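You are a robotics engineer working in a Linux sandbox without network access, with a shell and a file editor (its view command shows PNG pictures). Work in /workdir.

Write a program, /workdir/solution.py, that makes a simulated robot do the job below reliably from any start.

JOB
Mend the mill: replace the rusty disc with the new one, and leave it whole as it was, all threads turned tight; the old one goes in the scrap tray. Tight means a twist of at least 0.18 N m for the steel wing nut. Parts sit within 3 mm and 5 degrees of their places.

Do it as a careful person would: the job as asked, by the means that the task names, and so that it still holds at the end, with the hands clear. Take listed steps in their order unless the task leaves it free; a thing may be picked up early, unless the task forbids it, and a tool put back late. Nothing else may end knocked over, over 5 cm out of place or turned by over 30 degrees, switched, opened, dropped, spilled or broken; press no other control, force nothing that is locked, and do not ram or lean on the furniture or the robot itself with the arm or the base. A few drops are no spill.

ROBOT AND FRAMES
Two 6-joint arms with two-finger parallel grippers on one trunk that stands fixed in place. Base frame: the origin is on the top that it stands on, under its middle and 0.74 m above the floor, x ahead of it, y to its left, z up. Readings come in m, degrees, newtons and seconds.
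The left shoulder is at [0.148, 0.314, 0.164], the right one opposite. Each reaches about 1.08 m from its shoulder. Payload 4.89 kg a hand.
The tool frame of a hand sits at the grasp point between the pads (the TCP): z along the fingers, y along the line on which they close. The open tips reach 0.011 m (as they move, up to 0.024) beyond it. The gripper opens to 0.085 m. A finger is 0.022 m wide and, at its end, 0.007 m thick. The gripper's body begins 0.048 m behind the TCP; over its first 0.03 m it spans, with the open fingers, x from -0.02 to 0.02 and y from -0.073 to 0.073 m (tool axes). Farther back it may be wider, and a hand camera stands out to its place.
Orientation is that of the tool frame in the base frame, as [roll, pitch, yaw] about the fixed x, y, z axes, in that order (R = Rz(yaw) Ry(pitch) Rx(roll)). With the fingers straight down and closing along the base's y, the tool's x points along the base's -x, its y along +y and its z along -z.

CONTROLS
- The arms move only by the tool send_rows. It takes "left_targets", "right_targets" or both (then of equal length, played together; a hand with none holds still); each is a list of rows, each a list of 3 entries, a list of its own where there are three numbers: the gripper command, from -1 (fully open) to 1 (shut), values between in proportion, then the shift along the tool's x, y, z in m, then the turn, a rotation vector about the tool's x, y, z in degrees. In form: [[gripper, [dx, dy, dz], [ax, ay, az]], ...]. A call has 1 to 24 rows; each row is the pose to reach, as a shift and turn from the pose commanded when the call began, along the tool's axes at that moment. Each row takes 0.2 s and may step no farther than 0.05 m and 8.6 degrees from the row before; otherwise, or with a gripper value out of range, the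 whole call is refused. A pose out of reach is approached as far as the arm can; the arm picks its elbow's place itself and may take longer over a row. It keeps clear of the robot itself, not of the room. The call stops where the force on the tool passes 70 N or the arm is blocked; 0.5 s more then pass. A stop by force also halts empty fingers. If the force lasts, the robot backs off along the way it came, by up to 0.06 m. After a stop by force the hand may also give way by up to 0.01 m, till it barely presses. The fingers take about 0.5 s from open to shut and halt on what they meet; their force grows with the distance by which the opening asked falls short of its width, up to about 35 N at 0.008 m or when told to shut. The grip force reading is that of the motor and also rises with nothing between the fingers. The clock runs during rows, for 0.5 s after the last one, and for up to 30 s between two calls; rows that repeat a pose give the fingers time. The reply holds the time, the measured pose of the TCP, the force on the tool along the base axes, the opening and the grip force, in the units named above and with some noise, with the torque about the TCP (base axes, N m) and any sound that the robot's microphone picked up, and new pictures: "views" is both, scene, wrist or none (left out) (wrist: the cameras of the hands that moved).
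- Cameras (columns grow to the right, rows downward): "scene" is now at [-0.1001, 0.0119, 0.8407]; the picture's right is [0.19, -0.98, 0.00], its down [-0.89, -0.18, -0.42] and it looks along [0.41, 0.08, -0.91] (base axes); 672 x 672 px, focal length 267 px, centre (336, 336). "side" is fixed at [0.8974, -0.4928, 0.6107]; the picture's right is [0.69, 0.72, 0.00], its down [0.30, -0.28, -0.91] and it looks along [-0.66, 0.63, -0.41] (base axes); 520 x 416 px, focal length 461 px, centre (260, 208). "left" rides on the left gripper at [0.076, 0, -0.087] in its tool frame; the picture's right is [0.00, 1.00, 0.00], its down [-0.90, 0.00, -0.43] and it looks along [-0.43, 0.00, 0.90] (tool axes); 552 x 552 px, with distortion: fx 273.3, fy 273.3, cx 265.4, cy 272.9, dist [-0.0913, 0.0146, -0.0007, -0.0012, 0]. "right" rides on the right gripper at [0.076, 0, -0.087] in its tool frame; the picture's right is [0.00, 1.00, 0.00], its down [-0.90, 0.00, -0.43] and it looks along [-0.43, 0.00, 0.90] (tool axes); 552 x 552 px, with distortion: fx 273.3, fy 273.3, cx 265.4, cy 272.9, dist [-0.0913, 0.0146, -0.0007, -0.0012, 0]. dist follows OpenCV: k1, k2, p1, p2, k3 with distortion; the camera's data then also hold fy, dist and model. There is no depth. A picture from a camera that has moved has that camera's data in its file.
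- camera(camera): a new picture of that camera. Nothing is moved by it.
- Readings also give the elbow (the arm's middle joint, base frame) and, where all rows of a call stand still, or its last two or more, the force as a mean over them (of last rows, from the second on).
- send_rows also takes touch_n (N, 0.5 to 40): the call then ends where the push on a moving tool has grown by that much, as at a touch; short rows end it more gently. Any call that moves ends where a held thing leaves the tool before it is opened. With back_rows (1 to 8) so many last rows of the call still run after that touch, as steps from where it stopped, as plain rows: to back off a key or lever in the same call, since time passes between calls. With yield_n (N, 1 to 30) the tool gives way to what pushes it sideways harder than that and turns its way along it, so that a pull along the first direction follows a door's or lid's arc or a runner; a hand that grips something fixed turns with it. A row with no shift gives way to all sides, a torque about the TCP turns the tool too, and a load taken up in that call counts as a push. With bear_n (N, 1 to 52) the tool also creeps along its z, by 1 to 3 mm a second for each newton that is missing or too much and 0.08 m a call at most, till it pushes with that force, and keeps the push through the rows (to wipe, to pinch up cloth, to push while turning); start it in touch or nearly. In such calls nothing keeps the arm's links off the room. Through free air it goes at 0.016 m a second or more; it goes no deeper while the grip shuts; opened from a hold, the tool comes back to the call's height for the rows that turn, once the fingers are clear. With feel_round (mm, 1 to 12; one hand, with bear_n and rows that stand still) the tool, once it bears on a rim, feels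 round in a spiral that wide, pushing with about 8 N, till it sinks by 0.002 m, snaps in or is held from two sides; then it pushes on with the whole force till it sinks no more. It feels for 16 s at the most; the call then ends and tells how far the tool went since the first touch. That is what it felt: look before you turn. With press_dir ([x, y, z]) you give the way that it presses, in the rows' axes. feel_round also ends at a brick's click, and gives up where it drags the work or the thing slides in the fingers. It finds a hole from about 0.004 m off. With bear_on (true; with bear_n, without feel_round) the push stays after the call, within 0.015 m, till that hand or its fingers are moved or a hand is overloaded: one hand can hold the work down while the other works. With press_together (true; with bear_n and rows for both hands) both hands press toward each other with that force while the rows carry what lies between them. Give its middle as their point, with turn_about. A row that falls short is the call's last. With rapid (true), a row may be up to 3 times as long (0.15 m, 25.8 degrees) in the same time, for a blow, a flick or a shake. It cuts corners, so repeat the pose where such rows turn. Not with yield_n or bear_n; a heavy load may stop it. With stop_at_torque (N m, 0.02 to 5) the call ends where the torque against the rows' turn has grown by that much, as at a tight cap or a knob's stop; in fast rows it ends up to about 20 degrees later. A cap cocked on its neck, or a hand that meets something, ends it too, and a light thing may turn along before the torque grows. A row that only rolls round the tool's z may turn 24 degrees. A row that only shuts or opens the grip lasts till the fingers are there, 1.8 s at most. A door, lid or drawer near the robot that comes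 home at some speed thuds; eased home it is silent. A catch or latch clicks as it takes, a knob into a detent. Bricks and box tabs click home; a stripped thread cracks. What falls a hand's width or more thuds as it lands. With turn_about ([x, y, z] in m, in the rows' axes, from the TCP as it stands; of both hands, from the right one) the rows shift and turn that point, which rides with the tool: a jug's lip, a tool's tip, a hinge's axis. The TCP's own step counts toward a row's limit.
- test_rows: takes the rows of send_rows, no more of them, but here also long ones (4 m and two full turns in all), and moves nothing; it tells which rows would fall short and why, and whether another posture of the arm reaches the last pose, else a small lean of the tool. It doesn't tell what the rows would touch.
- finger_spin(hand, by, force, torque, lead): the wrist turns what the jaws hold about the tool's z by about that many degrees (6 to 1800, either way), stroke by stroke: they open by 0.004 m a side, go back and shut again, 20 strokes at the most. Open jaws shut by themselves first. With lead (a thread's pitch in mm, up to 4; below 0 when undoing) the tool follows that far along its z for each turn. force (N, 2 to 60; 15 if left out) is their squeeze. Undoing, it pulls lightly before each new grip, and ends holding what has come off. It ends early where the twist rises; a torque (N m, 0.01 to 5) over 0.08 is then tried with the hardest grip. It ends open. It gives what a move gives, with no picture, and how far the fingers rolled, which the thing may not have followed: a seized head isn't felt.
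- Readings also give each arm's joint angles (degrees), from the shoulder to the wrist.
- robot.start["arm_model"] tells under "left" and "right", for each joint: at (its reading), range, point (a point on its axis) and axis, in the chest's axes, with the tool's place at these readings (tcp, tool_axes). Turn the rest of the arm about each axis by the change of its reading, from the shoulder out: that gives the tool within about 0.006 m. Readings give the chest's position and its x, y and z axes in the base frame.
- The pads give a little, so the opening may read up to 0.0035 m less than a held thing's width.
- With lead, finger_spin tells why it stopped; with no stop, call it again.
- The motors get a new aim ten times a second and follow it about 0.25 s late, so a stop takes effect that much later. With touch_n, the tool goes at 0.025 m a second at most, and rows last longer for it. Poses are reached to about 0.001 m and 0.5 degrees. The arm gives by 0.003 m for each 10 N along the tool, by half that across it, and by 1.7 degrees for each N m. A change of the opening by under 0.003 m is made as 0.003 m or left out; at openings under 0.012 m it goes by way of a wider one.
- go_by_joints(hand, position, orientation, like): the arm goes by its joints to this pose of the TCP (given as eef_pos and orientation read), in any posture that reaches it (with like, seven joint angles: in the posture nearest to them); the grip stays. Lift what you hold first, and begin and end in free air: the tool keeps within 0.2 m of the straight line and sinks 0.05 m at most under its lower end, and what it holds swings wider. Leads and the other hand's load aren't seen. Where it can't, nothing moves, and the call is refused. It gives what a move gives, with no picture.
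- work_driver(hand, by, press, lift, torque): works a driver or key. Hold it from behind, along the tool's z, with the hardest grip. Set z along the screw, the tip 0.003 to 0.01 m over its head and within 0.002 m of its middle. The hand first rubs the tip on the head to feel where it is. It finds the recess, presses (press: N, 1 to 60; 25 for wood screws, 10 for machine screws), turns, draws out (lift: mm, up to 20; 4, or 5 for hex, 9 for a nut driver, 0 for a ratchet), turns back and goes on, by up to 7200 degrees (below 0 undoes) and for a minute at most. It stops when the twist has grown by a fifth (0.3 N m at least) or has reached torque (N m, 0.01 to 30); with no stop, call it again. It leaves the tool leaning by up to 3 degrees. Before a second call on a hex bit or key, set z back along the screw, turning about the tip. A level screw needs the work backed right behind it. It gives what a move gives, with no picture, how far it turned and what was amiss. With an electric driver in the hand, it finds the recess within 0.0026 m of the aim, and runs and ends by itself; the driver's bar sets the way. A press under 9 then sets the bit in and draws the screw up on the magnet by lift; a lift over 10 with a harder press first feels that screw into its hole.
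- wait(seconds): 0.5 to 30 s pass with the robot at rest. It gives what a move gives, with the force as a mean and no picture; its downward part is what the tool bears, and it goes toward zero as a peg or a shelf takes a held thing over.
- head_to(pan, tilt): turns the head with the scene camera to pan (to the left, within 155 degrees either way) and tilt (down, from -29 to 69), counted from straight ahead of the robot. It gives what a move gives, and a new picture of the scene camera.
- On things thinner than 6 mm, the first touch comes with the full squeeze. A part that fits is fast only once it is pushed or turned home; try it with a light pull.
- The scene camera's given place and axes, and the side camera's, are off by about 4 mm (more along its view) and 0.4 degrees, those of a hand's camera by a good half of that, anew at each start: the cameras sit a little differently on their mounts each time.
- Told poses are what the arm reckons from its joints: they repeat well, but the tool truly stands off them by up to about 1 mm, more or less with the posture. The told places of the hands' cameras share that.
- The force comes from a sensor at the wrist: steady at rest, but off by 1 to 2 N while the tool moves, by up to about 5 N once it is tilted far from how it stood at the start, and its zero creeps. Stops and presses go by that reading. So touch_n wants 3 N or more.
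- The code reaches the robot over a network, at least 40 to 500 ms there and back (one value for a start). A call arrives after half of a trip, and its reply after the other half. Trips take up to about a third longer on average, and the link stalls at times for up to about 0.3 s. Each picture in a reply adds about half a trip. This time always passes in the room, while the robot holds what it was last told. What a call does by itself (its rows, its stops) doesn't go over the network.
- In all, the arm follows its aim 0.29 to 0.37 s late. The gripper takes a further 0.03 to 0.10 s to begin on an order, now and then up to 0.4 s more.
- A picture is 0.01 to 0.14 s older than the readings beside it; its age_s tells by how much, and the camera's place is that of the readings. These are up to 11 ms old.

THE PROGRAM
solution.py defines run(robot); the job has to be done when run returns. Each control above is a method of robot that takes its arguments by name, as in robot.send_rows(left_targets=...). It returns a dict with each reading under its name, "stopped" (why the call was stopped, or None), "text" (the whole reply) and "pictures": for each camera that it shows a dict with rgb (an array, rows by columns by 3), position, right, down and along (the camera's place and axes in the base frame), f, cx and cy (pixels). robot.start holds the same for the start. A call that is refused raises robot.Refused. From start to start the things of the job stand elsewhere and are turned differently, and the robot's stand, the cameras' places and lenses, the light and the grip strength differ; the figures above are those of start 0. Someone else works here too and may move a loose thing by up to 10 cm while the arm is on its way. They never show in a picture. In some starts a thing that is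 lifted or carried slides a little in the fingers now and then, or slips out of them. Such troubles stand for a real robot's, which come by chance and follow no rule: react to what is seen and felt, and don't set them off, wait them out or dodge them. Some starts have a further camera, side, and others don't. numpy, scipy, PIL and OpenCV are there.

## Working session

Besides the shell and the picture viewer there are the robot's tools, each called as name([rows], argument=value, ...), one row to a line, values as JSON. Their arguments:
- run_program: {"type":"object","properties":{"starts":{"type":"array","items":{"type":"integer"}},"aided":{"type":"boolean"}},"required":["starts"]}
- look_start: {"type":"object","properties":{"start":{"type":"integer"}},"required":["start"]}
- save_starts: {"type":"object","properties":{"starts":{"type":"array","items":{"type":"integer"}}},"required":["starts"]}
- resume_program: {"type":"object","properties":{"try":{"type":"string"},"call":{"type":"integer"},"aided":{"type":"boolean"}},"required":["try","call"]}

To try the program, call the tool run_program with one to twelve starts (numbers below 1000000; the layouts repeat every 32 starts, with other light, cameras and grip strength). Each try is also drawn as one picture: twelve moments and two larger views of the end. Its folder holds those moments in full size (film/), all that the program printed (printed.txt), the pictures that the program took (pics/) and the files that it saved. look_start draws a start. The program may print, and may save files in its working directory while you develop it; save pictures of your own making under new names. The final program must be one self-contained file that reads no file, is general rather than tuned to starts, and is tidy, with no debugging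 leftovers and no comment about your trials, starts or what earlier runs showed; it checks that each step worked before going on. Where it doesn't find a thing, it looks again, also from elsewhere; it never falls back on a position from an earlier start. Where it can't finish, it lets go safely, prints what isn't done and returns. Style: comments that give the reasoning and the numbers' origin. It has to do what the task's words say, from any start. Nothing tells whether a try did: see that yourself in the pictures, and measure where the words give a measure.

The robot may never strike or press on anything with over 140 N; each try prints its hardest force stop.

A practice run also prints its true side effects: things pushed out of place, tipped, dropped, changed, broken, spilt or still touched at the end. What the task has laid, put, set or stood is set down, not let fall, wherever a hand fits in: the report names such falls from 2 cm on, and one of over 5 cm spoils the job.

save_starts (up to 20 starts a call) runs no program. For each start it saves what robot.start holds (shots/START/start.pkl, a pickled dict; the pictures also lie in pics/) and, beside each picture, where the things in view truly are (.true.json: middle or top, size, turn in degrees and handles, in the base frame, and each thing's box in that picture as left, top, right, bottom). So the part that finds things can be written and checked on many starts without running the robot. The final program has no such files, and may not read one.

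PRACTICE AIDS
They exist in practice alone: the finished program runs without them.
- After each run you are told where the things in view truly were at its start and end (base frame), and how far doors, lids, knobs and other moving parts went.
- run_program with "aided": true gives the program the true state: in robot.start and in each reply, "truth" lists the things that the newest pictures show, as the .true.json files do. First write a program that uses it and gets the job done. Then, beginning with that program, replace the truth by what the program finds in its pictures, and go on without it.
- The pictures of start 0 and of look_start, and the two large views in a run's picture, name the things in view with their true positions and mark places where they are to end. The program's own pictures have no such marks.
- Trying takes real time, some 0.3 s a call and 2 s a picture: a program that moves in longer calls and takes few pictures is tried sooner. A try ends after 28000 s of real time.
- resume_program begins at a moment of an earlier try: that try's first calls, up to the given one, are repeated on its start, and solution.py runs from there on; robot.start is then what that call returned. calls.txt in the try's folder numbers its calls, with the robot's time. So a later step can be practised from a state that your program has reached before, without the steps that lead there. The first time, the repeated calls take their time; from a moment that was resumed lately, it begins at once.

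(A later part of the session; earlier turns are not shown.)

```bash
cd /workdir && cat src/3_hand.py
```

```text
# ---------------------------------------------------------------- moving a hand

def thinned(poses, count):
    """At most so many of the poses, the last one among them."""
    return [poses[index] for index in np.unique(np.linspace(len(poses) - 1, 0, count).round().astype(int))]


class Link:
    """The robot, with its newest readings and the solids that stand round it."""

    def __init__(self, robot):
        self.robot, self.latest = robot, robot.start
        self.things = {}                               # name -> solids, to keep clear of
        self.shapes = {}                               # name -> shape and frame, for what pictures show
        self.over_bench = None                         # the space above the bench, as a solid
        self.random = np.random.default_rng(0)
        self.doubt = 0.0                               # how much chance enters into choices, so that a new try differs
        self.hands = {name: Hand(self, name) for name in ("left", "right")}

    def call(self, control, **arguments):
        try:
            reply = getattr(self.robot, control)(**arguments)
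        except self.robot.Refused as refusal:
            raise Trouble(f"the robot refused a move ({refusal})") from None
        self.latest = {**self.latest, **reply}         # a picture comes without readings
        return reply

    def record(self, name, shape, frame, solids):
        self.things[name], self.shapes[name] = solids, (shape, frame)

    def forget(self, name):
        self.things.pop(name, None)
        self.shapes.pop(name, None)

    def frame(self, name):
        return self.shapes[name][1]

    def solids(self, without=()):
        return [solid for name, solids in self.things.items() if name not in without for solid in solids]

    def elbow_room(self, points, without=()):
        """How far the places on the bench below some points are from all that stands on it."""
        solids = self.solids(("room", *without)) + post_solids() + [hand.arm.foot() for hand in self.hands.values()]
        return np.min([solid(points * (1, 1, 0) + 0.02 * Z) for solid in solids], 0)

    def peril(self, points):
        """How bad it is to carry a part at some points: if it slips, it skips by a third of its fall."""
        height = np.maximum(points[:, 2], 0.02)
        free = np.minimum(self.elbow_room(points) - 0.04, -self.over_bench(points) - 0.01)
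        return 1 + 25 * height + 5 * np.exp(-np.maximum(free, 0) / (0.3 * height))


class Hand:
    """One arm with its gripper and camera."""

    def __init__(self, link, name):
        self.link, self.name, self.arm = link, name, Arm(link.latest, name)
        self.aim = self.pose                           # the pose commanded last; rows count from it
        self.opening = FULL_WIDTH                      # the width commanded last
        self.load = None                               # balls round what it holds, in the tool frame
        self.mount_error = np.eye(4)                   # how the camera sits off its told place

    def reading(self, name):
        return np.array(self.link.latest[f"{self.name}_{name}"], float)

    @property
    def pose(self):
        return pose(self.reading("eef_pos"),
                    Rotation.from_euler("xyz", self.reading("orientation"), degrees=True).as_matrix())

    @property
    def joints(self):
        return np.delete(self.reading("joint angles"), 2)

    @property
    def width(self):
        return float(self.reading("width"))

    @property
    def other(self):
        return next(hand for hand in self.link.hands.values() if hand is not self)

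    @property
    def solids(self):
        return self.arm.solids(self.joints, self.width)

    def room(self, width=None, load=None, without=()):
        """A function that gives the gap round this arm for postures, as things stand now."""
        balls = gripper_balls(self.width if width is None else width)
        body, things = post_solids() + self.other.solids, self.link.solids(without)
        if load is None:
            return lambda joints: self.arm.room(joints, balls, body, things)
        # A load is kept over the bench, where it can be found again if it slips.
        return lambda joints: np.fmin(self.arm.room(joints, np.vstack([balls, load]), body, things),
                                      -self.link.over_bench(self.arm.tools(joints)[:, :3, 3]) - 0.02)

    def gaps(self, ways, width, without=()):
        """The least gap round the arm along each of some ways (equally long lists of poses).

        width is the fingers' opening: one for all poses of a way, or one for each.
        """
        if not len(ways):
            return np.zeros(0)
        joints = self.arm.solve(ways).reshape(len(ways), -1, 6)
        # A joint that would have to unwind by a full turn on the way rules that way out.
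        gaps = np.where((np.abs(np.diff(joints, axis=1)) > 90).any((1, 2)), -1.0, 1.0)
        for step, opening in enumerate(np.broadcast_to(width, joints.shape[1])):
            left = gaps > 0
            gaps[left] = np.minimum(gaps[left], self.room(opening, without=without)(joints[left, step]))
        return gaps

    def choices(self, options, way, cost, width, without=(), enough=0.012, least=0, low=False):
        """The options whose ways are clear, by most room (up to enough) less their cost (in m).

        On a low way the bench is always near the finger tips, so there it counts for less.
        """
        ways = np.array([way(*option) for option in options])
        gaps = self.gaps(ways, width, without)
        clear = np.flatnonzero(gaps > least)
        if low:
            gaps[clear] = np.minimum(4 * gaps[clear], self.gaps(ways[clear], width, ("room", *without)))
        merit = np.minimum(gaps, enough) + self.link.doubt * self.link.random.random(len(gaps))
        for index in sorted(clear, key=lambda index: cost(*options[index]) - merit[index])[:25]:
            poses = ways[index]
            # Ask the controller too, for a way 2 mm nearer to the pole than is planned.
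            nearer = [pose(2 * MM * unit(((-0.04, 0, 0) - carry(p, -0.09 * Z)) * (1, 1, 0))) @ p for p in poses]
            lead = self.route(nearer[0], self.room(without=self.link.things))
            if lead is not None and self.allows(thinned(lead, 12) + thinned(nearer, 12)):
                yield options[index]

    def best(self, options, way, cost, purpose, **what):
        for option in self.choices(options, way, cost, **what):
            return option
        raise NoRoom(f"there is no room to {purpose}")

    def rows(self, poses):
        rows, grip, last = [], 1 - 2 * self.opening / FULL_WIDTH, np.zeros(3)
        for step in inverse(self.aim) @ np.array(poses):
            spin = twist(step)                         # past half a turn it has to go on, not flip over
            last = min((spin + whole * unit(spin) for whole in (0, -360, 360)), key=lambda v: norm(v - last))
            rows.append([grip, step[:3, 3].tolist(), last.tolist()])
        return {f"{self.name}_targets": rows}

    def allows(self, poses):
        """Whether the controller, which has a check of its own, would play these poses."""
        try:
            return "fall short" not in self.link.robot.test_rows(**self.rows(thinned(poses, 24)))["text"]
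        except self.link.robot.Refused:
            return False

    def send(self, poses, **options):
        """Play the poses as rows. Tells whether a stop that was asked for ended them early."""
        for first in range(0, len(poses), 24):
            part = poses[first:first + 24]
            reply = self.link.call("send_rows", **self.rows(part), **options)
            why = reply["stopped"] or ("a pose was out of reach" if "out of reach" in reply["text"] else "")
            if "row's line" in why:                    # a touch leaves the aim on the way
                way = [p for a, b in zip([self.aim] + part, part) for p in straight(a, b, 0.2 * MM)]
                self.aim = min(way, key=lambda p, at=self.pose: norm(p[:3, 3] - at[:3, 3]))
            else:
                self.aim = self.pose if why or "bear_n" in options else part[-1]
            if self.load is not None and ("left the tool" in why or self.width < 2 * MM):
                self.load = None
                raise Slip("a part slipped out of the fingers")
            if any(word in why for word in ("its limit", "blocked", "out of reach")):
                raise Trouble(why)
            if why:
                return True
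        return False

    def line(self, goal, step=0.015, **options):
        return self.send(straight(self.aim, goal, step), **options)

    def move(self, by, step=0.015, **options):
        return self.line(pose(by) @ self.aim, step, **options)

    def grip(self, width):
        self.opening = width
        self.send([self.aim])

    def route(self, goal, room, *how):
        """Rows along a planned way to a pose, or None."""
        start, end = self.arm.solve([self.aim, goal])
        way = plan(self.arm, self.joints if np.isnan(start[0]) else start, end, room, *how) if room(end)[0] > 0 else None
        if way is None:
            return None
        # The arm lags and so cuts corners: rows are no longer than the gap round it allows.
        way = np.vstack([between(a, b, 2 * MM) for a, b in zip(way, way[1:])])
        tools, stride = self.arm.tools(way), np.clip(room(way), 0.015, 0.042)
        poses, last = [self.aim], way[0]
        for joints, tool, most in zip(way, tools, stride):
            step = inverse(poses[-1]) @ tool
            if (norm(step[:3, 3]) > most or norm(twist(step)) > 7.0
                    or norm((joints - last) * SWEEP) > 1.5 * most):
                poses.append(tool)
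                last = joints
        return poses[1:] + straight(poses[-1], goal, 0.045, 8.4)

    def travel(self, goal, opening=None):
        """Go to a pose through free air; the fingers may change meanwhile."""
        if opening is not None:
            self.opening = opening
        room = self.room(max(self.width, self.opening), self.load)
        for seed in range(4):
            poses = self.route(goal, room, seed, None if self.load is None else self.link.peril)
            if poses is not None and self.allows(poses):
                self.send(poses)
                return self.settle()
        raise NoRoom(f"no free way was found for the {self.name} arm")

    def settle(self):
        """In free air, take out what the tool is off its aim, so that errors don't add up."""
        goal, off = self.aim, inverse(self.aim) @ self.pose
        if norm(off[:3, 3]) > 0.8 * MM or norm(twist(off)) > 0.5:
            self.aim = self.pose
            self.line(goal)

    def force(self, goal):
        """Go to a pose close by and give the force on the tool there, as a mean over 0.6 s."""
        self.send([goal] * 4)
        return self.reading("wrist_force")
```

```bash
cd /workdir && cat src/4_see.py src/5_world.py
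```

```text
# ---------------------------------------------------------------- fitting shapes to pictures
# Steel mirrors the bench and the light varies, so things are known by their edges: a shape is a
# set of convex pieces, and its outlines are moved until they lie on edges in the pictures.

SURE, PROVEN = 0.3, 0.2       # values of match and of proof (see there) that chance doesn't give


def lathe(*profile, at=np.eye(4)):
    """Corners (mm) of a turned piece, from pairs of place along z and radius."""
    angles = np.arange(28) * 2 * np.pi / 28
    return carry(at, [(r * np.cos(a), r * np.sin(a), z) for z, r in profile for a in angles])


def block(xs, ys, zs):
    return np.array(list(product(xs, ys, zs)), float)


class Shape:
    def __init__(self, *pieces):
        self.planes, ends, normals = [], [], []
        for corners in pieces:
            hull = ConvexHull(np.asarray(corners) * MM)
            self.planes.append(np.unique(hull.equations.round(7), axis=0))
            for face, neighbours in enumerate(hull.neighbors):
                for corner, other in enumerate(neighbours):
                    pair = hull.equations[[face, other], :3]
                    if other > face and pair[0] @ pair[1] < 0.99999:
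                        ends.append(hull.points[np.delete(hull.simplices[face], corner)])
                        normals.append(pair)
        self.ends, self.normals = np.array(ends), np.array(normals)
        self.sharp = (self.normals[:, 0] * self.normals[:, 1]).sum(1) < 0.5
        corners = self.ends.reshape(-1, 3)
        self.middle = (corners.min(0) + corners.max(0)) / 2
        self.size = norm(corners - self.middle).max()

    def hides(self, points, eye, margin=-0.2 * MM):
        """Whether the shape, grown by the margin, lies between the eye and each of the points."""
        hidden = np.zeros(len(points), bool)
        near = np.flatnonzero(sight_gaps(points, eye, self.middle[None])[:, 0] < self.size + margin)
        for planes in self.planes:
            here, there = (p @ planes[:, :3].T + planes[:, 3] - margin for p in (points[near], eye))
            with np.errstate(divide="ignore", invalid="ignore"):
                cut = here / (here - there)
            enter = np.where(here > 0, np.where(there > 0, 2, cut), 0).max(1)
            hidden[near] |= enter < np.where((here <= 0) & (there > 0), cut, 1).min(1)
        return hidden

    def outline(self, eye, spacing):
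        """Evenly spaced points on the silhouettes and sharp edges seen from the eye, and their directions."""
        facing = np.einsum("ek,efk->ef", eye - self.ends[:, 0], self.normals) > 0
        ends = self.ends[(facing[:, 0] != facing[:, 1]) | (self.sharp & facing.any(1))]
        ways = ends[:, 1] - ends[:, 0]
        reach = np.cumsum(norm(ways))
        marks = np.arange(spacing / 2, reach[-1], spacing)
        edge = np.searchsorted(reach, marks)
        points = ends[edge, 1] - unit(ways[edge]) * (reach[edge] - marks)[:, None]
        shown = ~self.hides(points, eye)
        return points[shown], unit(ways[edge])[shown]


def sight_gaps(points, eye, places):
    """How near the lines of sight from the eye to the points come to each of some places."""
    length, ways = norm(points - eye)[:, None], unit(points - eye)
    along = ways @ (places - eye).T
    nearest = np.clip(along, 0, length)
    return np.sqrt(np.maximum(norm(places - eye) ** 2 - 2 * nearest * along + nearest ** 2, 0))


def sample(image, pixels):
    """The image between its pixels, for any array of (column, row)."""
    flat = np.asarray(pixels, np.float32).reshape(-1, 2) - 0.5
    padded = np.resize(flat, (-(-len(flat) // 1024), 1024, 2))
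    values = cv2.remap(image, padded, None, cv2.INTER_LINEAR, borderMode=cv2.BORDER_REPLICATE)
    return values.reshape(-1, *image.shape[2:])[:len(flat)].reshape(np.shape(pixels)[:-1] + image.shape[2:])


class View:
    """A picture of a hand's camera, and what stood in the way when it was taken."""

    FAINT = 0.035                                      # a slope of log colour per pixel that is barely an edge

    def __init__(self, hand, picture, robot, shapes):
        self.hand, self.robot, self.shapes = hand, robot, shapes
        self.told = pose(picture["position"], np.column_stack([picture[k] for k in ("right", "down", "along")]))
        self.focal = np.array([picture["f"], picture.get("fy", picture["f"])])
        self.centre, self.lens = np.array([picture["cx"], picture["cy"]]), picture.get("dist", np.zeros(5))
        self.size = np.array(picture["rgb"].shape[1::-1])
        # In logarithms a shadow only adds a constant, and halving the grey part favours changes of colour.
        self.logs = np.log(cv2.GaussianBlur(picture["rgb"].astype(np.float32), (0, 0), 0.9) + 15)
        down, right = np.gradient(self.logs - self.logs.mean(2, keepdims=True) / 2, axis=(0, 1))
        xx, yy, xy = ((a * b).sum(2) for a, b in ((right, right), (down, down), (right, down)))
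        self.slopes = np.dstack([xx + yy, xx - yy, 2 * xy])
        # Edge directions with their angles doubled, so that dark on light counts like light on dark.
        self.grain = self.slopes / (self.slopes[..., :1] + self.FAINT ** 2)

    @property
    def camera(self):
        return self.told @ self.hand.mount_error

    def project(self, points, camera=None):
        local = carry(inverse(self.camera if camera is None else camera), points)
        x, y = np.moveaxis(np.clip(local[..., :2] / np.maximum(local[..., 2:], 1e-4), -1.6, 1.6), -1, 0)
        (k1, k2, p1, p2, k3), r = self.lens, x * x + y * y
        grow = 1 + r * (k1 + r * (k2 + r * k3))
        return self.centre + self.focal * np.stack([x * grow + 2 * p1 * x * y + p2 * (r + 2 * x * x),
                                                    y * grow + 2 * p2 * x * y + p1 * (r + 2 * y * y)], -1)

    def shows(self, points, without=(), margin=1.5 * MM):
        """Whether points are in the picture, and behind neither the robot nor a known thing."""
        eye, pixels = self.camera[:3, 3], self.project(points)
        shown = ((pixels > 5) & (pixels < self.size - 5)).all(1)
        shown[shown] = (sight_gaps(points[shown], eye, self.robot[:, :3]) > self.robot[:, 3] + margin).all(1)
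        for name, (shape, frame) in self.shapes.items():
            if name not in without:
                shown[shown] = ~shape.hides(carry(inverse(frame), points[shown]), carry(inverse(frame), eye), margin)
        return shown

    def outline(self, shape, frame, without=(), spacing=3):
        """A shape's outline points here (its own frame; so many pixels apart), the directions
        across them in the picture, and the share of the outline that these points are."""
        eye = carry(inverse(frame), self.camera[:3, 3])
        points, ways = shape.outline(eye, spacing * norm(eye - shape.middle) / self.focal[0])
        along = unit(self.project(carry(frame, points + MM * ways)) - self.project(carry(frame, points)))
        shown = self.shows(carry(frame, points), without)
        return points[shown], along[shown, ::-1] * (1, -1), shown.mean()


def doubled(across):
    return np.stack([across[..., 0] ** 2 - across[..., 1] ** 2, 2 * across[..., 0] * across[..., 1]], -1)


def match(views, shape, frame, without=(), moves=np.zeros((1, 3))):
    """How well the outlines lie on edges, 1 at best and about 0 by chance, for each of some
    small moves of the shape. What is hidden counts a little against it."""
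    total, weight = np.zeros(len(moves)), 1e-9
    for view in views:
        points, across, share = view.outline(shape, frame, without)
        if len(points):
            middle = carry(frame, points.mean(0))
            pixels = view.project(carry(frame, points)) + (view.project(middle + moves) - view.project(middle))[:, None]
            total += share * (sample(view.grain, pixels)[..., 1:] * doubled(across)).sum(2).mean(1)
        weight += share
    return total / max(weight, 0.6)


def proof(views, shape, frame, without=()):
    """Like match, but in each view the weakest side or direction of the outline counts.

    A small shape can lie along any long edge by chance, but not all round.
    """
    bins, worst = np.array([turn(Z, angle)[:2, 0] for angle in range(0, 360, 60)]).T, []
    for view in views:
        points, across, _ = view.outline(shape, frame, without)
        pixels = view.project(carry(frame, np.vstack([shape.middle, points])))
        agree = (sample(view.grain, pixels)[1:, 1:] * doubled(across)).sum(1)
        weights = np.hstack([np.maximum(unit(pixels[1:] - pixels[0]) @ bins, 0), (1 + doubled(across) @ bins) / 2]) ** 2
        worst.append((agree @ weights / (weights.sum(0) + 1)).min())
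    return np.mean(worst)


def search(views, shape, frames, reach, step, without=()):
    """Pairs of match and frame, the best first: each frame at its best move along the bench."""
    moves = block(*[np.arange(-reach, reach + step / 2, step)] * 2, [0])
    scores = [match(views, shape, frame, without, moves) for frame in frames]
    found = [(score.max(), pose(moves[score.argmax()]) @ frame) for score, frame in zip(scores, frames)]
    return sorted(found, key=lambda entry: -entry[0])


def nudge(values):
    """A small change of pose: three shifts in mm and three turns in degrees."""
    return pose(np.multiply(values[:3], MM), Rotation.from_rotvec(np.radians(values[3:])).as_matrix())


def fit(views, shape, frame, free, without=(), reaches=(6, 4, 3, 2, 2), mount=False):
    """Move a shape onto the edges of some views, looking so many pixels to either side.

    free(frame, values) gives the frame changed by up to three values, in mm or degrees. With
    mount, the camera's seat on the hand is fitted too; the data sheet has it within 3 mm and
    0.25 degrees.
    """
    hand, count = views[0].hand, 9 if mount else 3
    stiffness, moved = np.r_[[1e-3] * 3, [3.0 ** -2] * 3, [0.25 ** -2] * 3][:count], np.zeros(count)
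    for reach in reaches:
        steps, slopes, misses, weights = np.arange(-reach - 0.5, reach + 0.6, 0.25), [], [], []
        for view in views:
            points, across, _ = view.outline(shape, frame, without)
            if not len(points):
                continue

            def place(values):
                camera = view.camera @ nudge(values[3:]) if mount else view.camera
                return view.project(carry(free(frame, values[:3]), points), camera)
            pixels = place(np.zeros(count))
            seen = sample(view.slopes, pixels[:, None] + steps[:, None] * across[:, None])
            square = np.maximum((seen[..., 1:] * doubled(across)[:, None]).sum(2), 0)
            peaks = (square[:, 1:-1] > square[:, :-2]) & (square[:, 1:-1] >= square[:, 2:])
            worth = peaks * (square / (square + (2 * View.FAINT) ** 2) * np.exp(-0.7 * (steps / reach) ** 2))[:, 1:-1]
            # The peak's middle is the mean of the pixel round it, weighted by the strength.
            near = square * (np.abs(steps - steps[1 + worth.argmax(1), None]) < 1.1) + 1e-12
            misses.append(near @ steps / near.sum(1))
            weights.append(worth.max(1))
            slopes.append(np.column_stack([((place(0.1 * one) - pixels) * across).sum(1) / 0.1 for one in np.eye(count)]))
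        if not misses:
            break
        slopes, misses, weights, change = np.vstack(slopes), np.hstack(misses), np.hstack(weights), np.zeros(count)
        for _ in range(5):
            # Neighbouring points err together, by about a pixel: ten of them count as one.
            trust = 0.1 * weights / (1 + ((misses - slopes @ change) / (0.35 * reach)) ** 2)
            normal = slopes.T * trust @ slopes + np.diag(stiffness)
            change = np.linalg.solve(normal, slopes.T * trust @ misses - stiffness * moved)
        frame, moved = free(frame, change[:3]), moved + change
        if mount:
            hand.mount_error = hand.mount_error @ nudge(change[3:])
    return frame


def on_bench(frame, values):
    """What stands on the bench can shift along it and turn about the upright."""
    return pose(frame[:3, 3] + (values[0] * MM, values[1] * MM, 0), turn(Z, values[2])[:3, :3] @ frame[:3, :3])


def best_fit(views, shape, frames, reach, step, without=()):
    """Match and frame of the best of some frames on the bench, after search and fit."""
    fitted = [fit(views, shape, frame, on_bench, without)
              for _, frame in search(views, shape, frames, reach, step, without)[:3]]
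    return max(((match(views, shape, frame, without)[0], frame) for frame in fitted), key=lambda entry: entry[0])


# ---------------------------------------------------------------- the mill and its parts
# Sizes were measured in close pictures; shapes and rods are given in mm. The mill's frame lies on
# the shaft, in the plane where the nuts seat: x up, z out of the mill. A part's frame lies in its
# flat face, z along its bore; a nut's wings spread along x.

SHAFT_HEIGHT = 0.125
STUD = 0.060                  # the two studs lie this far to either side of the shaft
THREAD = 0.006                # a nut is free after six turns of 1 mm
NUT_OFF = 0.016               # and 3 mm clear of its stud's tip when it is this far out
DISC_HOME = -0.053            # where the disc's face lies when it is home
# The disc leaves the shaft after 31 mm. With the yoke 37 mm back it can be lifted out between
# the sleeves with 3 mm to spare on both sides, and the yoke still hangs on the studs.
DISC_OUT, YOKE_OUT = 0.034, 0.037
DISC_THICK = 0.0085           # of its plate
HOPPER_BACK, HOPPER_TOP = 144.5, 116.5
TRAY_SIZE, TRAY_FLOOR, TRAY_WALL = np.array([0.144, 0.124]), 0.004, 0.030
# The mill is bolted halfway along its bench and faces the front edge, which is about this far off.
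BENCH_DEPTH, BENCH_HALF, MILL_INSET = 0.7, 0.6, 0.17


def disc_pieces(z=0):
    at = shift(z=z)
    return lathe((0, 30), (0.7, 42), (4.5, 42), (8.5, 38), at=at), lathe((8.5, 13.2), (42, 13.2), at=at)


def wing(side):
    edge = [(6.5, 1.5), (10.5, 2), (15.5, 7), (17.8, 12), (17.8, 17), (14.3, 20), (11, 19.5), (8.2, 15), (5.5, 9)]
    return [(side * x, y, z) for x, z in edge for y in (-1.9, 1.9)]


BODY_PIECES = [lathe((-89, 31), (-69, 42), (-54, 42)), lathe((-180, 30), (-89, 30)),
               lathe((40, 23), (80, 50), (HOPPER_TOP, 54), at=shift(z=-HOPPER_BACK) @ turn(Y, 90)),
               block((-6.5, 6.5), (-60, 60), (-70.5, -61)),
               *(lathe((-74, 10.2), (-59.5, 10.2), at=shift(y=y)) for y in (-60, 60))]
YOKE_PIECES = [block((-7, 7), (-60, 60), (-8, -0.5)), lathe((-9, 12), (4.7, 12)), lathe((4.7, 2.7), (16.2, 2.7)),
               lathe((16.2, 12), (25.5, 12)), *(lathe((-59.5, 8.3), (0.2, 8.3), at=shift(y=y)) for y in (-60, 60))]
STAND_PIECES = [block((-125, -115), (-42, 42), (-176, -72)), block((-125, 0), (-24, 24), (-146, -96)),
                block((-110, 15), (-12, 12), (-214, -180)), lathe((-304, 16), (-204, 16), at=shift(x=-95))]
WHOLE_MILL = Shape(*BODY_PIECES, *YOKE_PIECES, *disc_pieces(DISC_HOME / MM))
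BARE_MILL, YOKE = Shape(*BODY_PIECES, *STAND_PIECES), Shape(*YOKE_PIECES)
HOPPER_RIM = Shape(lathe((-0.5, 53), (0, 53)))
BENCH = Shape(block((-BENCH_DEPTH / MM, 0), (-BENCH_HALF / MM, BENCH_HALF / MM), (-0.5, 0)))


def mill_pose(x, y, heading):
    return aimed((x, y, SHAFT_HEIGHT), turn(Z, heading)[:3, 0], Z)


def rods(frame, *rows):
    """Cylinders from rows of (end, end, radius)."""
    return [cylinder(*carry(frame, np.array([a, b]) * MM), radius * MM) for a, b, radius in rows]


def mill_solids(mill):
    return rods(mill,
                ((80, 0, -144), (117, 0, -144), 55), ((55, 0, -144), (80, 0, -144), 50),    # hopper
                ((30, 0, -144), (55, 0, -144), 36),
                ((0, 0, -210), (0, 0, -79), 32), ((0, 0, -84), (0, 0, -53), 45),            # body, bell
                ((0, -62, -66), (0, 62, -66), 12),                                          # lugs
                ((-125, 0, -121), (0, 0, -121), 26), ((-125, 0, -124), (-110, 0, -124), 64),  # stand
                ((-105, 0, -204), (0, 0, -204), 14), ((-95, 0, -302), (-95, 0, -204), 17))  # crank


def yoke_solids(mill, slide):
    yoke = mill @ shift(z=slide)
    sleeves = [((0, v, -59), (0, v, 0), 8) for v in (-60, 60)]
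    bar = box(yoke, np.array([-7, -60, -8]) * MM, np.array([7, 60, 0]) * MM)
    return rods(yoke, *sleeves, ((0, 0, -11), (0, 0, 26), 12)) + [bar]


def stud_solids(mill):
    return rods(mill, *(((0, v, -59), (0, v, 13), 2.5) for v in (-60, 60)))


def tray_solids(tray):
    """Its four walls, thickened by what its place may be off."""
    walls = []
    for axis, side in product((0, 1), (-1, 1)):
        low, high = np.r_[-TRAY_SIZE / 2 - 0.006, 0], np.r_[TRAY_SIZE / 2 + 0.006, TRAY_WALL + 0.002]
        low[axis], high[axis] = np.sort(side * (TRAY_SIZE[axis] / 2 + np.array([-0.003, 0.006])))
        walls.append(box(tray, low, high))
    return walls


def bench_solids(bench, side):
    """The bench (its frame: on the front edge, x outward) and the room round it.

    Walls are assumed right behind it and beside the end where the idle arm stands. On the
    working arm's side (the sign of y) the shoulder overhangs the end, so only low things can be there.
    """
    def beyond(xs, near, top):
        ys = np.sort([side * near, side * 2 * np.sign(near)])
        return box(bench, (xs[0], ys[0], -1), (xs[1], ys[1], top))
    return [box(bench, (-BENCH_DEPTH, -BENCH_HALF, -0.12), (0, BENCH_HALF, 0)),
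            box(bench, (-1, -2, -1), (-BENCH_DEPTH - 0.01, 2, 2)), beyond((-1, 2), -BENCH_HALF - 0.035, 2),
            beyond((-1, 0), BENCH_HALF, 0.06), beyond((-1, 0), BENCH_HALF + 0.2, 0.3),
            beyond((-1, -0.35), BENCH_HALF, 0.3)]


def ring(radius, height, size, count):
    angles = np.arange(count) * 2 * np.pi / count
    return [(radius * np.cos(a), radius * np.sin(a), height, size) for a in angles]


def side_hold(tilt, height, depth):
    """The tool in a part's frame: coming from +x, tilted from the bore's axis by so much, with
    the camera towards the part's face and the finger tips reaching past the axis by depth."""
    lean = turn(Y, tilt)[:3, :3]
    along = -lean[:, 2]
    return aimed(Z * height + along * (depth - tip_reach(0)), along, lean[:, 0])


class Kind:
    """A kind of loose thing: its shape, and the ways it can rest with its middle over the origin."""

    def __init__(self, shape, radius, solids, period, tumbles=()):
        self.shape, self.radius, self.solids, self.period = shape, radius * MM, solids, period
        step = min(15, 360 // radius)                  # degrees; its rim moves by 6 mm for each
        frames = [turn(Z, yaw) for yaw in range(0, period, step)]
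        frames += [turn(Z, yaw) @ tumble for tumble in tumbles for yaw in range(0, 360, step)]
        self.rests = [pose(carry(frame, shape.middle) * (-1, -1, 0)) @ self.grounded(frame) for frame in frames]

    def grounded(self, frame):
        return shift(z=-carry(frame, self.shape.ends)[..., 2].min()) @ frame

    def record(self, link, name, frame):
        link.record(name, self.shape, frame, self.solids(frame))


class Part(Kind):
    """A kind of thing that the fingers take.

    steps (from, to, radius) and balls stand in for it at rest and in the hand. For the side hold,
    the pads' middle is pad_height over its face, they open so wide and shut on about the gauge.
    """

    def __init__(self, shape, steps, period, tumbles, balls, gauge, pad_height, opening):
        super().__init__(shape, steps[0][2], lambda frame: rods(frame, *[((0, 0, a), (0, 0, b), r) for a, b, r in steps]),
                         period, tumbles)
        self.balls, self.turns = np.array(balls) * MM, [turn(Z, yaw) for yaw in range(0, 360, max(period, 15))]
        self.gauge, self.pad_height, self.opening = gauge * MM, pad_height * MM, opening * MM

    def load(self, hold):
        """Its balls in the frame of a tool that holds it so."""
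        return np.column_stack([carry(inverse(hold), self.balls[:, :3]), self.balls[:, 3]])

    def tipped(self, hold, angle):
        """Its frame when it is tipped on its edge so that the tool stands steeper by an angle."""
        return self.grounded(turn(np.cross(Z, hold[:3, 2]), angle))


TRAY = Kind(Shape(*(block(*sides, (0, 30)) for s in (-1, 1)
                    for sides in (((s * 72, s * 75), (-59, 59)), ((-69, 69), (s * 62, s * 65))))),
            radius=90, solids=tray_solids, period=180)
# A nut is pinched flat by both wings, above its hub. Fallen over, it rests on its hub's side and
# one wing, or on its hub's rim and both wings. The two thin pieces draw the ends of its bore.
NUT = Part(Shape(lathe((0, 7.3), (9.5, 6.7)), wing(-1), wing(1), *(lathe((z - 0.3, 3.2), (z + 0.3, 3.2)) for z in (0, 9.5))),
           steps=[(0, 20, 18)], period=180, tumbles=[turn(X, 117), *(turn(X, 90) @ turn(Z, roll) for roll in (-17, 17))],
           balls=[(0, 0, 7, 7), (10, 0, 13, 7), (-10, 0, 13, 7)], gauge=4.5, pad_height=24, opening=32)
# A disc is pinched by its hub; fallen over, it rests on its rim and the hub's end.
DISC = Part(Shape(*disc_pieces(), lathe((41.5, 6.3), (42.3, 6.3))),
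            steps=[(0, 10, 42), (10, 42, 14)], period=1, tumbles=[turn(Y, 127.5)],
            balls=ring(37, 5, 5.5, 20) + ring(22, 6, 6, 8) + [(0, 0, 29, 14)], gauge=27.5, pad_height=26.5, opening=40)


def upright(frame):
    return frame[2, 2] > 0.99


# Holds with their costs; the fingers' opening, what they then shut on, and how far they sink first.
Pinches = namedtuple("Pinches", "holds opening gauge sink")


def pinches(kind, frame):
    """Ways to pick up a part that rests on the bench: those that hold it in a known attitude,
    so that it can be stood anywhere, and rough ones that only serve to shift it."""
    def both_ways(holds):
        """With the camera on either side. The steeper the tool stands, the better."""
        return [(hold @ turn(Z, flip), cost + 0.012 * (1 + (frame @ hold)[2, 2]))
                for hold, cost in holds if (frame @ hold)[2, 2] < -0.25 for flip in (0, 180)]

    def low(point, heading, tilt):
        """The pads' lowest corner by a point of the part, and 2.5 mm over the ground till they sink."""
        ground = pose(carry(frame, point) * (1, 1, 0) + Z * carry(frame, kind.shape.ends)[..., 2].min())
        return (inverse(frame) @ ground @ turn(Z, heading) @ shift(x=-0.007 * (tilt > 0))
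                @ side_hold(tilt, 0.0025 + 0.011 * np.sin(np.radians(tilt)), 0))

    if kind is DISC:
        hub = Pinches(both_ways((spin @ side_hold(tilt, 0.03, depth), -0.3 * depth) for spin in kind.turns
                                for tilt in (0, 15, 30, 45, 60, 72) for depth in (0.014, 0.008)), 0.05, kind.gauge, 0)
        rim = Pinches(both_ways((spin @ aimed((0.03 + tip_reach(0), 0, 0.0045), -X, Y), 0) for spin in kind.turns), 0.03, None, 0)
        return hub, hub if upright(frame) else rim
    # Jaws that shut askew turn a nut until they lie on its wings' tips or square to those.
    across = np.degrees(np.arctan2(*(frame[1::-1, 1] if upright(frame) else frame[1::-1, 2])))
    rough = Pinches(both_ways((low(0.012 * Z, across + off, tilt), 0.003 * (off % 180 > 0) + 0.003 * (off % 90 > 0))
                              for off in np.arange(0, 360, 22.5) for tilt in (0, 15, 30, 45, 60, 70)), 0.05, None, 0.004)
    if upright(frame):                                 # flat by the wings, the tips just clear of the hub
        return Pinches(both_ways((spin @ shift(x=0.0065) @ side_hold(tilt, 0.0115, 0) @ shift(x=-0.003), 0)
                                 for spin in kind.turns for tilt in range(0, 46, 15)), 0.03, None, 0), rough
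    # A lying nut is taken from wing tip to wing tip, the tool leaning away from its face: the more
    # it leans, the steeper it stands when the nut is stood up.
    return Pinches(both_ways((low(0.0145 * Z, across, tilt), -2.5e-4 * tilt) for tilt in range(15, 66, 10)), 0.05, 0.0345, 0.004), rough
```

```bash
cd /workdir && cat src/6_eyes.py
```

```text
# ---------------------------------------------------------------- looking
# Only the hands' cameras are used: the others may be blocked, and can't come near enough.

CELL = 0.005                  # the bench is mapped in squares of this size
TALL = 0.28                   # the leaflet is the tallest thing on it, with 0.265


def disk(size):
    return cv2.getStructuringElement(cv2.MORPH_ELLIPSE, (2 * round(size / CELL / 2) + 1,) * 2)


class Eyes:
    def __init__(self, link):
        self.link = link
        self.hand = self.mill = self.bench = None
        self.views = []                                # those of the survey

    def shoot(self, hand):
        picture = self.link.call("camera", camera=hand.name)["pictures"][hand.name]
        robot = np.vstack([post_balls(), *(h.arm.balls(h.joints, h.width) for h in self.link.hands.values())])
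        return View(hand, picture, robot, self.link.shapes)

    def glance(self, hand, point):
        """Look towards a point from high up, in a room not known yet: the shoulder doesn't turn."""
        now = hand.joints
        postures = np.array(list(product([now[0]], [np.clip(now[1], -8, 4)], range(45, 96, 10), range(0, 181, 15),
                                         range(30, 151, 15), range(-165, 166, 15))), float)
        cameras = hand.arm.tools(postures) @ CAMERA
        place, sight = cameras[:, :3, 3], (cameras @ turn(X, 11))[:, :3, 2]
        cost = (2 * norm(unit(point - place) - sight) + 2 * abs(place[:, 2] - 0.62)
                + norm((place - point)[:, :2]) + 0.2 * norm((postures - now) * SWEEP))
        room = hand.room()
        for goal in postures[np.argsort(cost)[:300]]:
            if (room(between(now, goal, 0.03)) > min(0.03, room(now)[0] - 0.003)).all():
                with suppress(NoRoom):
                    hand.travel(hand.arm.tools(goal)[0])
                    break
        self.views.append(self.shoot(hand))

    def look(self, point, distance, others=(), without=()):
        """A view of a point, with a clear line of sight and unlike some other views.

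        The point is put 10 degrees above the picture's middle, as the fingers fill the bottom.
        """
        hand = self.hand
        cameras = np.array([pose(point) @ turn(Z, side) @ turn(Y, 180 + slant) @ turn(Z, roll) @ shift(z=-distance) @ turn(X, -10)
                            for slant, side in [(0, 0), *product((20, 38, 55), range(0, 360, 45))]
                            for roll in range(0, 360, 30)])
        cameras = cameras[(cameras @ inverse(CAMERA))[:, 2, 3] > 0.08]     # above parts not found yet
        tools, parts = cameras @ inverse(CAMERA), np.linspace(0.15, 1, 18)
        sights = point + (cameras[:, None, :3, 3] - point) * parts[:, None]
        solids = post_solids() + hand.other.solids + self.link.solids(without=("room", *without))
        clear = (np.min([solid(sights) for solid in solids], 0) / (parts * distance)).min(1)
        cost = (0.1 * np.maximum(0.2 - clear, 0) + 0.006 * (1 + cameras[:, 2, 2]) + 0.002 * self.link.random.random(len(tools))
                + 0.004 * np.nan_to_num(norm((hand.arm.solve(tools) - hand.joints) * SWEEP)))
        for view in others:
            cost += 0.01 * np.maximum(1 - norm(twist(inverse(view.told) @ cameras)) / 120, 0)
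            cost += 0.01 * np.maximum(1 - norm(cameras[:, :3, 2] - view.told[:3, 2]) / 0.6, 0)
        best, = hand.best([(index,) for index in range(len(tools))], lambda index: [tools[index]],
                          lambda index: cost[index], "look", enough=0.03, width=max(hand.width, hand.opening))
        hand.travel(tools[best])
        return self.shoot(hand)

    def look_round(self, point, distance, count, without=()):
        """So many views of a point, or fewer where the hand can't get to them."""
        views = []
        for _ in range(count):
            with suppress(NoRoom):
                views.append(self.look(point, distance, views, without))
        return views

    # ---- the first survey

    def from_shoulders(self, points):
        return np.min([norm((points - hand.arm.shoulder)[..., :2]) for hand in self.link.hands.values()], 0)

    def survey(self):
        """Find the mill and map its bench; choose the working hand and park the other one."""
        link = self.link
        # Until it has been seen, all that is low counts as taken, but for the shoulders' own room.
        link.things["clutter"] = [lambda points: np.maximum(points[..., 2] - 0.3, 0.32 - self.from_shoulders(points))]
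        for ahead, aside in ((0.12, 0.08), (0.25, 0.25), (0.1, -0.2), (0.45, 0)):
            for hand in link.hands.values():
                self.glance(hand, np.array([ahead, np.sign(hand.arm.shoulder[1]) * aside, 0]))
            quality, mill = self.spot_mill()
            if quality > SURE:
                break
        else:
            raise Trouble("the mill wasn't found")
        self.set_mill(mill, aimed(carry(mill, (-SHAFT_HEIGHT, 0, MILL_INSET)), Z, mill[:3, 2]))

        # The arm on the emptier half of the bench does the work.
        crowd = self.map_bench()
        side = 1 if crowd[:, :crowd.shape[1] // 2].sum() > crowd[:, crowd.shape[1] // 2:].sum() else -1
        self.hand = max(link.hands.values(), key=lambda hand: side * hand.arm.shoulder @ self.bench[:3, 1])
        link.things["room"] = bench_solids(self.bench, side)
        self.park(self.hand.other)

        self.views.append(self.look(carry(self.bench, (-0.15, side * 0.17, 0)), 0.45))
        close = self.look_round(carry(mill, (0, 0, -0.03)), 0.22, 4, without=("mill", "yoke", "rusty disc"))
        if len(close) < 3:
            raise NoRoom("the mill can't be seen from near")
        self.views += close
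        mill = self.measure_mill(close)
        self.set_mill(mill, aimed(carry(mill, (-SHAFT_HEIGHT, 0, MILL_INSET)), Z, mill[:3, 2]))
        moves = np.arange(-0.06, 0.06, MM)[:, None] * mill[:3, 2]
        self.bench = pose(moves[match(self.views[-5:], BENCH, self.bench, moves=moves).argmax()]) @ self.bench
        link.things["room"] = bench_solids(self.bench, side)
        link.over_bench = box(self.bench, (-BENCH_DEPTH, -BENCH_HALF, -1), (0, BENCH_HALF, 2))
        self.map_bench()

    def spot_mill(self):
        """Match and pose of the mill in far views: first its hopper's rim, then the way it faces."""
        tiles = [shift(x, y, SHAFT_HEIGHT + HOPPER_TOP * MM) for x in np.arange(-0.4, 0.7, 0.08) for y in np.arange(-0.6, 0.61, 0.08)
                 if self.from_shoulders(np.array([x, y, 0])) > 0.15]
        whole = list(self.link.shapes)
        return max((best_fit(self.views, WHOLE_MILL, [mill_pose(*rim[:2, 3], heading) @ shift(z=HOPPER_BACK * MM)
                                                      for heading in range(0, 360, 4)], 0.008, 0.002, whole)
                    for _, rim in search(self.views, HOPPER_RIM, tiles, 0.04, 0.004)[:3]), key=lambda entry: entry[0])

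    def measure_mill(self, views):
        """The mill's pose to a millimetre, and with it the way the camera really sits on the hand.

        A camera that is 5 mm off lets outlines catch on the wrong edges, hence the several starts.
        """
        hand, own, tries = views[0].hand, list(self.link.shapes), []
        for offset in (0 * Z, *np.eye(3), *-np.eye(3)):
            mill, hand.mount_error = self.mill, pose(0.005 * offset)
            for reaches in ((12, 10, 8, 6, 4, 3), (8, 6, 4, 3, 2), (4, 3, 2, 2, 2)):
                _, mill = search(views, WHOLE_MILL, [on_bench(mill, (0, 0, yaw)) for yaw in range(-8, 9, 2)], 0.016, 0.002, own)[0]
                mill = fit(views, WHOLE_MILL, mill, on_bench, own, reaches, mount=True)
            tries.append((match(views, WHOLE_MILL, mill, own)[0], mill, hand.mount_error))
            if tries[-1][0] > 0.56:
                break
        quality, mill, hand.mount_error = max(tries, key=lambda entry: entry[0])
        if quality < 0.4:
            raise Trouble("the mill wasn't made out from near")
        return mill

    def set_mill(self, mill, bench):
        self.mill, self.bench = mill, bench
        self.link.record("mill", BARE_MILL, mill, mill_solids(mill))
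        self.link.record("yoke", YOKE, mill, yoke_solids(mill, 0))
        self.link.things["studs"] = stud_solids(mill)
        DISC.record(self.link, "rusty disc", mill @ shift(z=DISC_HOME))

    def cells(self):
        xs, ys = np.arange(CELL / 2 - BENCH_DEPTH, 0, CELL), np.arange(CELL / 2 - BENCH_HALF, BENCH_HALF, CELL)
        return carry(self.bench, block(xs, ys, [0])).reshape(len(xs), len(ys), 3)

    def map_bench(self):
        """Take what is wider than a loose part and wasn't seen to be bare for a tall obstacle.

        Bench and tray have far more red than blue, even in shadow; paper and steel have under
        half of that. Returns where something other than the yellow bench was seen.
        """
        cells = self.cells()
        seen, low, bare = np.zeros((3, *cells.shape[:2]), bool)
        for view in self.views:
            shown = view.shows(cells.reshape(-1, 3), margin=0.008).reshape(seen.shape)
            if shown.mean() > 0.05:
                logs = sample(view.logs, view.project(cells))
                tints = logs[..., :2] - logs[..., 2:]
                warm = tints > (0.62, 0.45) * np.percentile(tints[shown], 70, axis=0)
                seen, low, bare = seen | shown, low | shown & warm[..., 0], bare | shown & warm[..., 1]
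        # What mill, post and shoulders hide is their own room.
        under_mill = capsule(*carry(self.mill, [(-SHAFT_HEIGHT, 0, z) for z in (-0.3, 0.03)]), 0.1)
        unknown = (under_mill(cells) > 0) & (norm(cells) > 0.12) & (self.from_shoulders(cells) > 0.3)
        taken = ~low & (seen | unknown) & (self.from_shoulders(cells) > 0.16)
        # Closing fills in where the bench shows through the open ends of the leaflet's tent.
        taken = cv2.morphologyEx(np.uint8(taken), cv2.MORPH_OPEN, disk(0.11), borderValue=0)
        taken = cv2.morphologyEx(taken, cv2.MORPH_CLOSE, disk(0.12))
        apart = np.float32(ndimage.distance_transform_edt(1 - taken) * CELL - 0.025 if taken.any() else taken + 1)
        back, corner = inverse(self.bench), np.array([-BENCH_HALF, -BENCH_DEPTH])

        def clutter(points):
            flat = carry(back, points)[..., 1::-1] - corner
            inside = np.clip(flat, 0, (2 * BENCH_HALF, BENCH_DEPTH))
            return outside(sample(apart, inside / CELL) + norm(flat - inside), points[..., 2] - TALL)
        self.link.things["clutter"] = [clutter]
        return seen & ~bare

    def park(self, hand):
        """Stand an arm upright, its shoulder's housing towards the front edge."""
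        postures = [([swing, lean, 30, 120, 125, 90],) for swing in range(-90, 121, 15) for lean in (0, -15)]
        posture, = hand.best(postures, hand.arm.tools,
                             lambda joints: 1e-5 * abs(joints[1]) - 0.01 * hand.arm.chain(joints)[1][0] @ self.bench[:3, 0],
                             "park the idle arm", width=hand.width)
        hand.travel(hand.arm.tools(posture)[0])

    # ---- loose things

    def in_tray(self, point):
        return "tray" in self.link.shapes and (abs(carry(inverse(self.link.frame("tray")), point)[:2]) < TRAY_SIZE / 2).all()

    def floor(self, kind, point):
        """The height at which a thing rests there: on the bench, in the tray or, for a nut, on a disc."""
        discs = [frame for shape, frame in self.link.shapes.values()
                 if kind is NUT and shape is DISC.shape and upright(frame) and norm((frame[:3, 3] - point)[:2]) < 0.036]
        return discs[0][2, 3] + DISC_THICK if discs else TRAY_FLOOR * (kind is not TRAY and self.in_tray(point))

    def resting(self, views, name, kind, point, reach):
        """Proof and frame of a thing that rests in some way within reach of a point."""
        ground = pose((*point[:2], self.floor(kind, point)))
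        _, frame = best_fit(views, kind.shape, [ground @ rest for rest in kind.rests], reach, reach / 12, [name])
        if kind is NUT:                                # the corners of other things can pass for one
            possible = self.link.elbow_room(carry(frame, kind.shape.middle), [name, "clutter"]) > 0
        else:
            possible = red(views, frame) != (name == "new disc")
        return possible * proof(views, kind.shape, frame, [name]), frame

    def spot(self, view, name, kind):
        """The best guess at a thing in one view: tried where the bench shows edges that nothing known explains."""
        cells, size = self.cells()[1:-1, 1:-1] + 0.01 * Z, round(2 * kind.radius / CELL)
        shown = view.shows(cells.reshape(-1, 3), [name], margin=0.004).reshape(cells.shape[:2])
        edges = cv2.blur(np.float32(view.grain[..., 0] > 0.7), (3, 3))
        busy = sample(edges, view.project(cells)) * shown * (self.link.things["clutter"][0](cells) > -0.015)
        busy = ndimage.gaussian_filter(busy, size / 3, mode="constant")
        peaks = (busy == ndimage.maximum_filter(busy, size)) & (busy > 0.02)
        return max((self.resting([view], name, kind, point, 0.008 + kind.radius / 2)
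                    for point in cells[peaks][np.argsort(-busy[peaks])[:8]]), key=lambda entry: entry[0], default=(0, None))

    def tour(self, near):
        """Views of the bench, at first round a point and then farther afield, each place twice."""
        places = sorted(carry(self.bench, block((-0.13, -0.38), (-0.32, -0.11, 0.11, 0.32), [0])), key=lambda p: norm(p - near))
        seen = [[] for _ in range(len(places) + 1)]
        for index in (0, 0, 0, *range(1, len(seen)), 0, *range(1, len(seen))):
            with suppress(NoRoom):
                seen[index].append(self.look([near, *places][index], 0.38 if index else 0.3, seen[index]))
                yield seen[index][-1]

    def find(self, name, kind):
        """Find a loose thing on the bench, put it on record and give its frame.

        It is looked for where it is on record, or else in the survey's views, and then on a tour.
        """
        distance, near, views = 0.18 + kind.radius, carry(self.mill, (-SHAFT_HEIGHT, 0, 0)), self.views
        if name in self.link.shapes:
            frame = self.link.frame(name)
            near = carry(frame, kind.shape.middle) * (1, 1, 0)
            views = self.look_round(near, distance, 1, [name])
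            seen = fit(views, kind.shape, frame, on_bench, [name]) if views else frame
            # A part that hasn't moved is known better from where the fingers left it.
            if (views and not mounted(frame) and proof(views, kind.shape, seen, [name]) > PROVEN
                    and norm(seen[:3, 3] - frame[:3, 3]) < 2 * MM and (kind is DISC or norm(twist(inverse(frame) @ seen)) < 8)):
                return frame
        for view in chain(views, self.tour(near)):
            quality, frame = self.spot(view, name, kind)
            if quality > 0.6 * PROVEN:
                point = carry(frame, kind.shape.middle)
                close = self.look_round(point, distance, 2, [name])
                quality, frame = self.resting(close or [view], name, kind, point, 0.008 + kind.radius / 4)
                if quality > PROVEN:
                    kind.record(self.link, name, frame)
                    return frame
        raise Trouble(f"the {name} can't be found")

    def on_axis(self, name, kind, home, farthest):
        """How far out from home a part sits on its stud or shaft, and by what angle it is turned.

        None if it isn't on record there, or isn't seen there.
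        """
        if name not in self.link.shapes or not mounted(self.link.frame(name)):
            return None
        outs, angles, views = np.arange(-2 * MM, farthest, MM / 2), range(0, kind.period, 10), []
        for count in range(1, 5):
            views.append(self.look(carry(home, kind.shape.middle), 0.16 + kind.radius, views, [name]))
            scores = np.array([match(views, kind.shape, home @ turn(Z, angle), [name], outs[:, None] * home[:3, 2])
                               for angle in angles])
            if count > 1 and scores.max() > SURE:
                angle, out = np.unravel_index(scores.argmax(), scores.shape)
                return max(outs[out], 0), angles[angle]
        return None


def mounted(frame):
    """Whether a part's frame is up on the mill rather than on the bench."""
    return frame[2, 3] > SHAFT_HEIGHT / 2


def red(views, frame):
    """Whether a disc, or the tray's floor, is red rather than grey or yellow like the bench."""
    points = carry(frame, np.array(ring(28, 9, 0, 16) + ring(10, 42, 0, 16))[:, :3] * MM)
    logs = np.vstack([sample(view.logs, view.project(points)) for view in views])
    return np.median(logs[:, 0] - logs[:, 1]) > 0.36        # rust gives about 0.5, steel 0.1
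```

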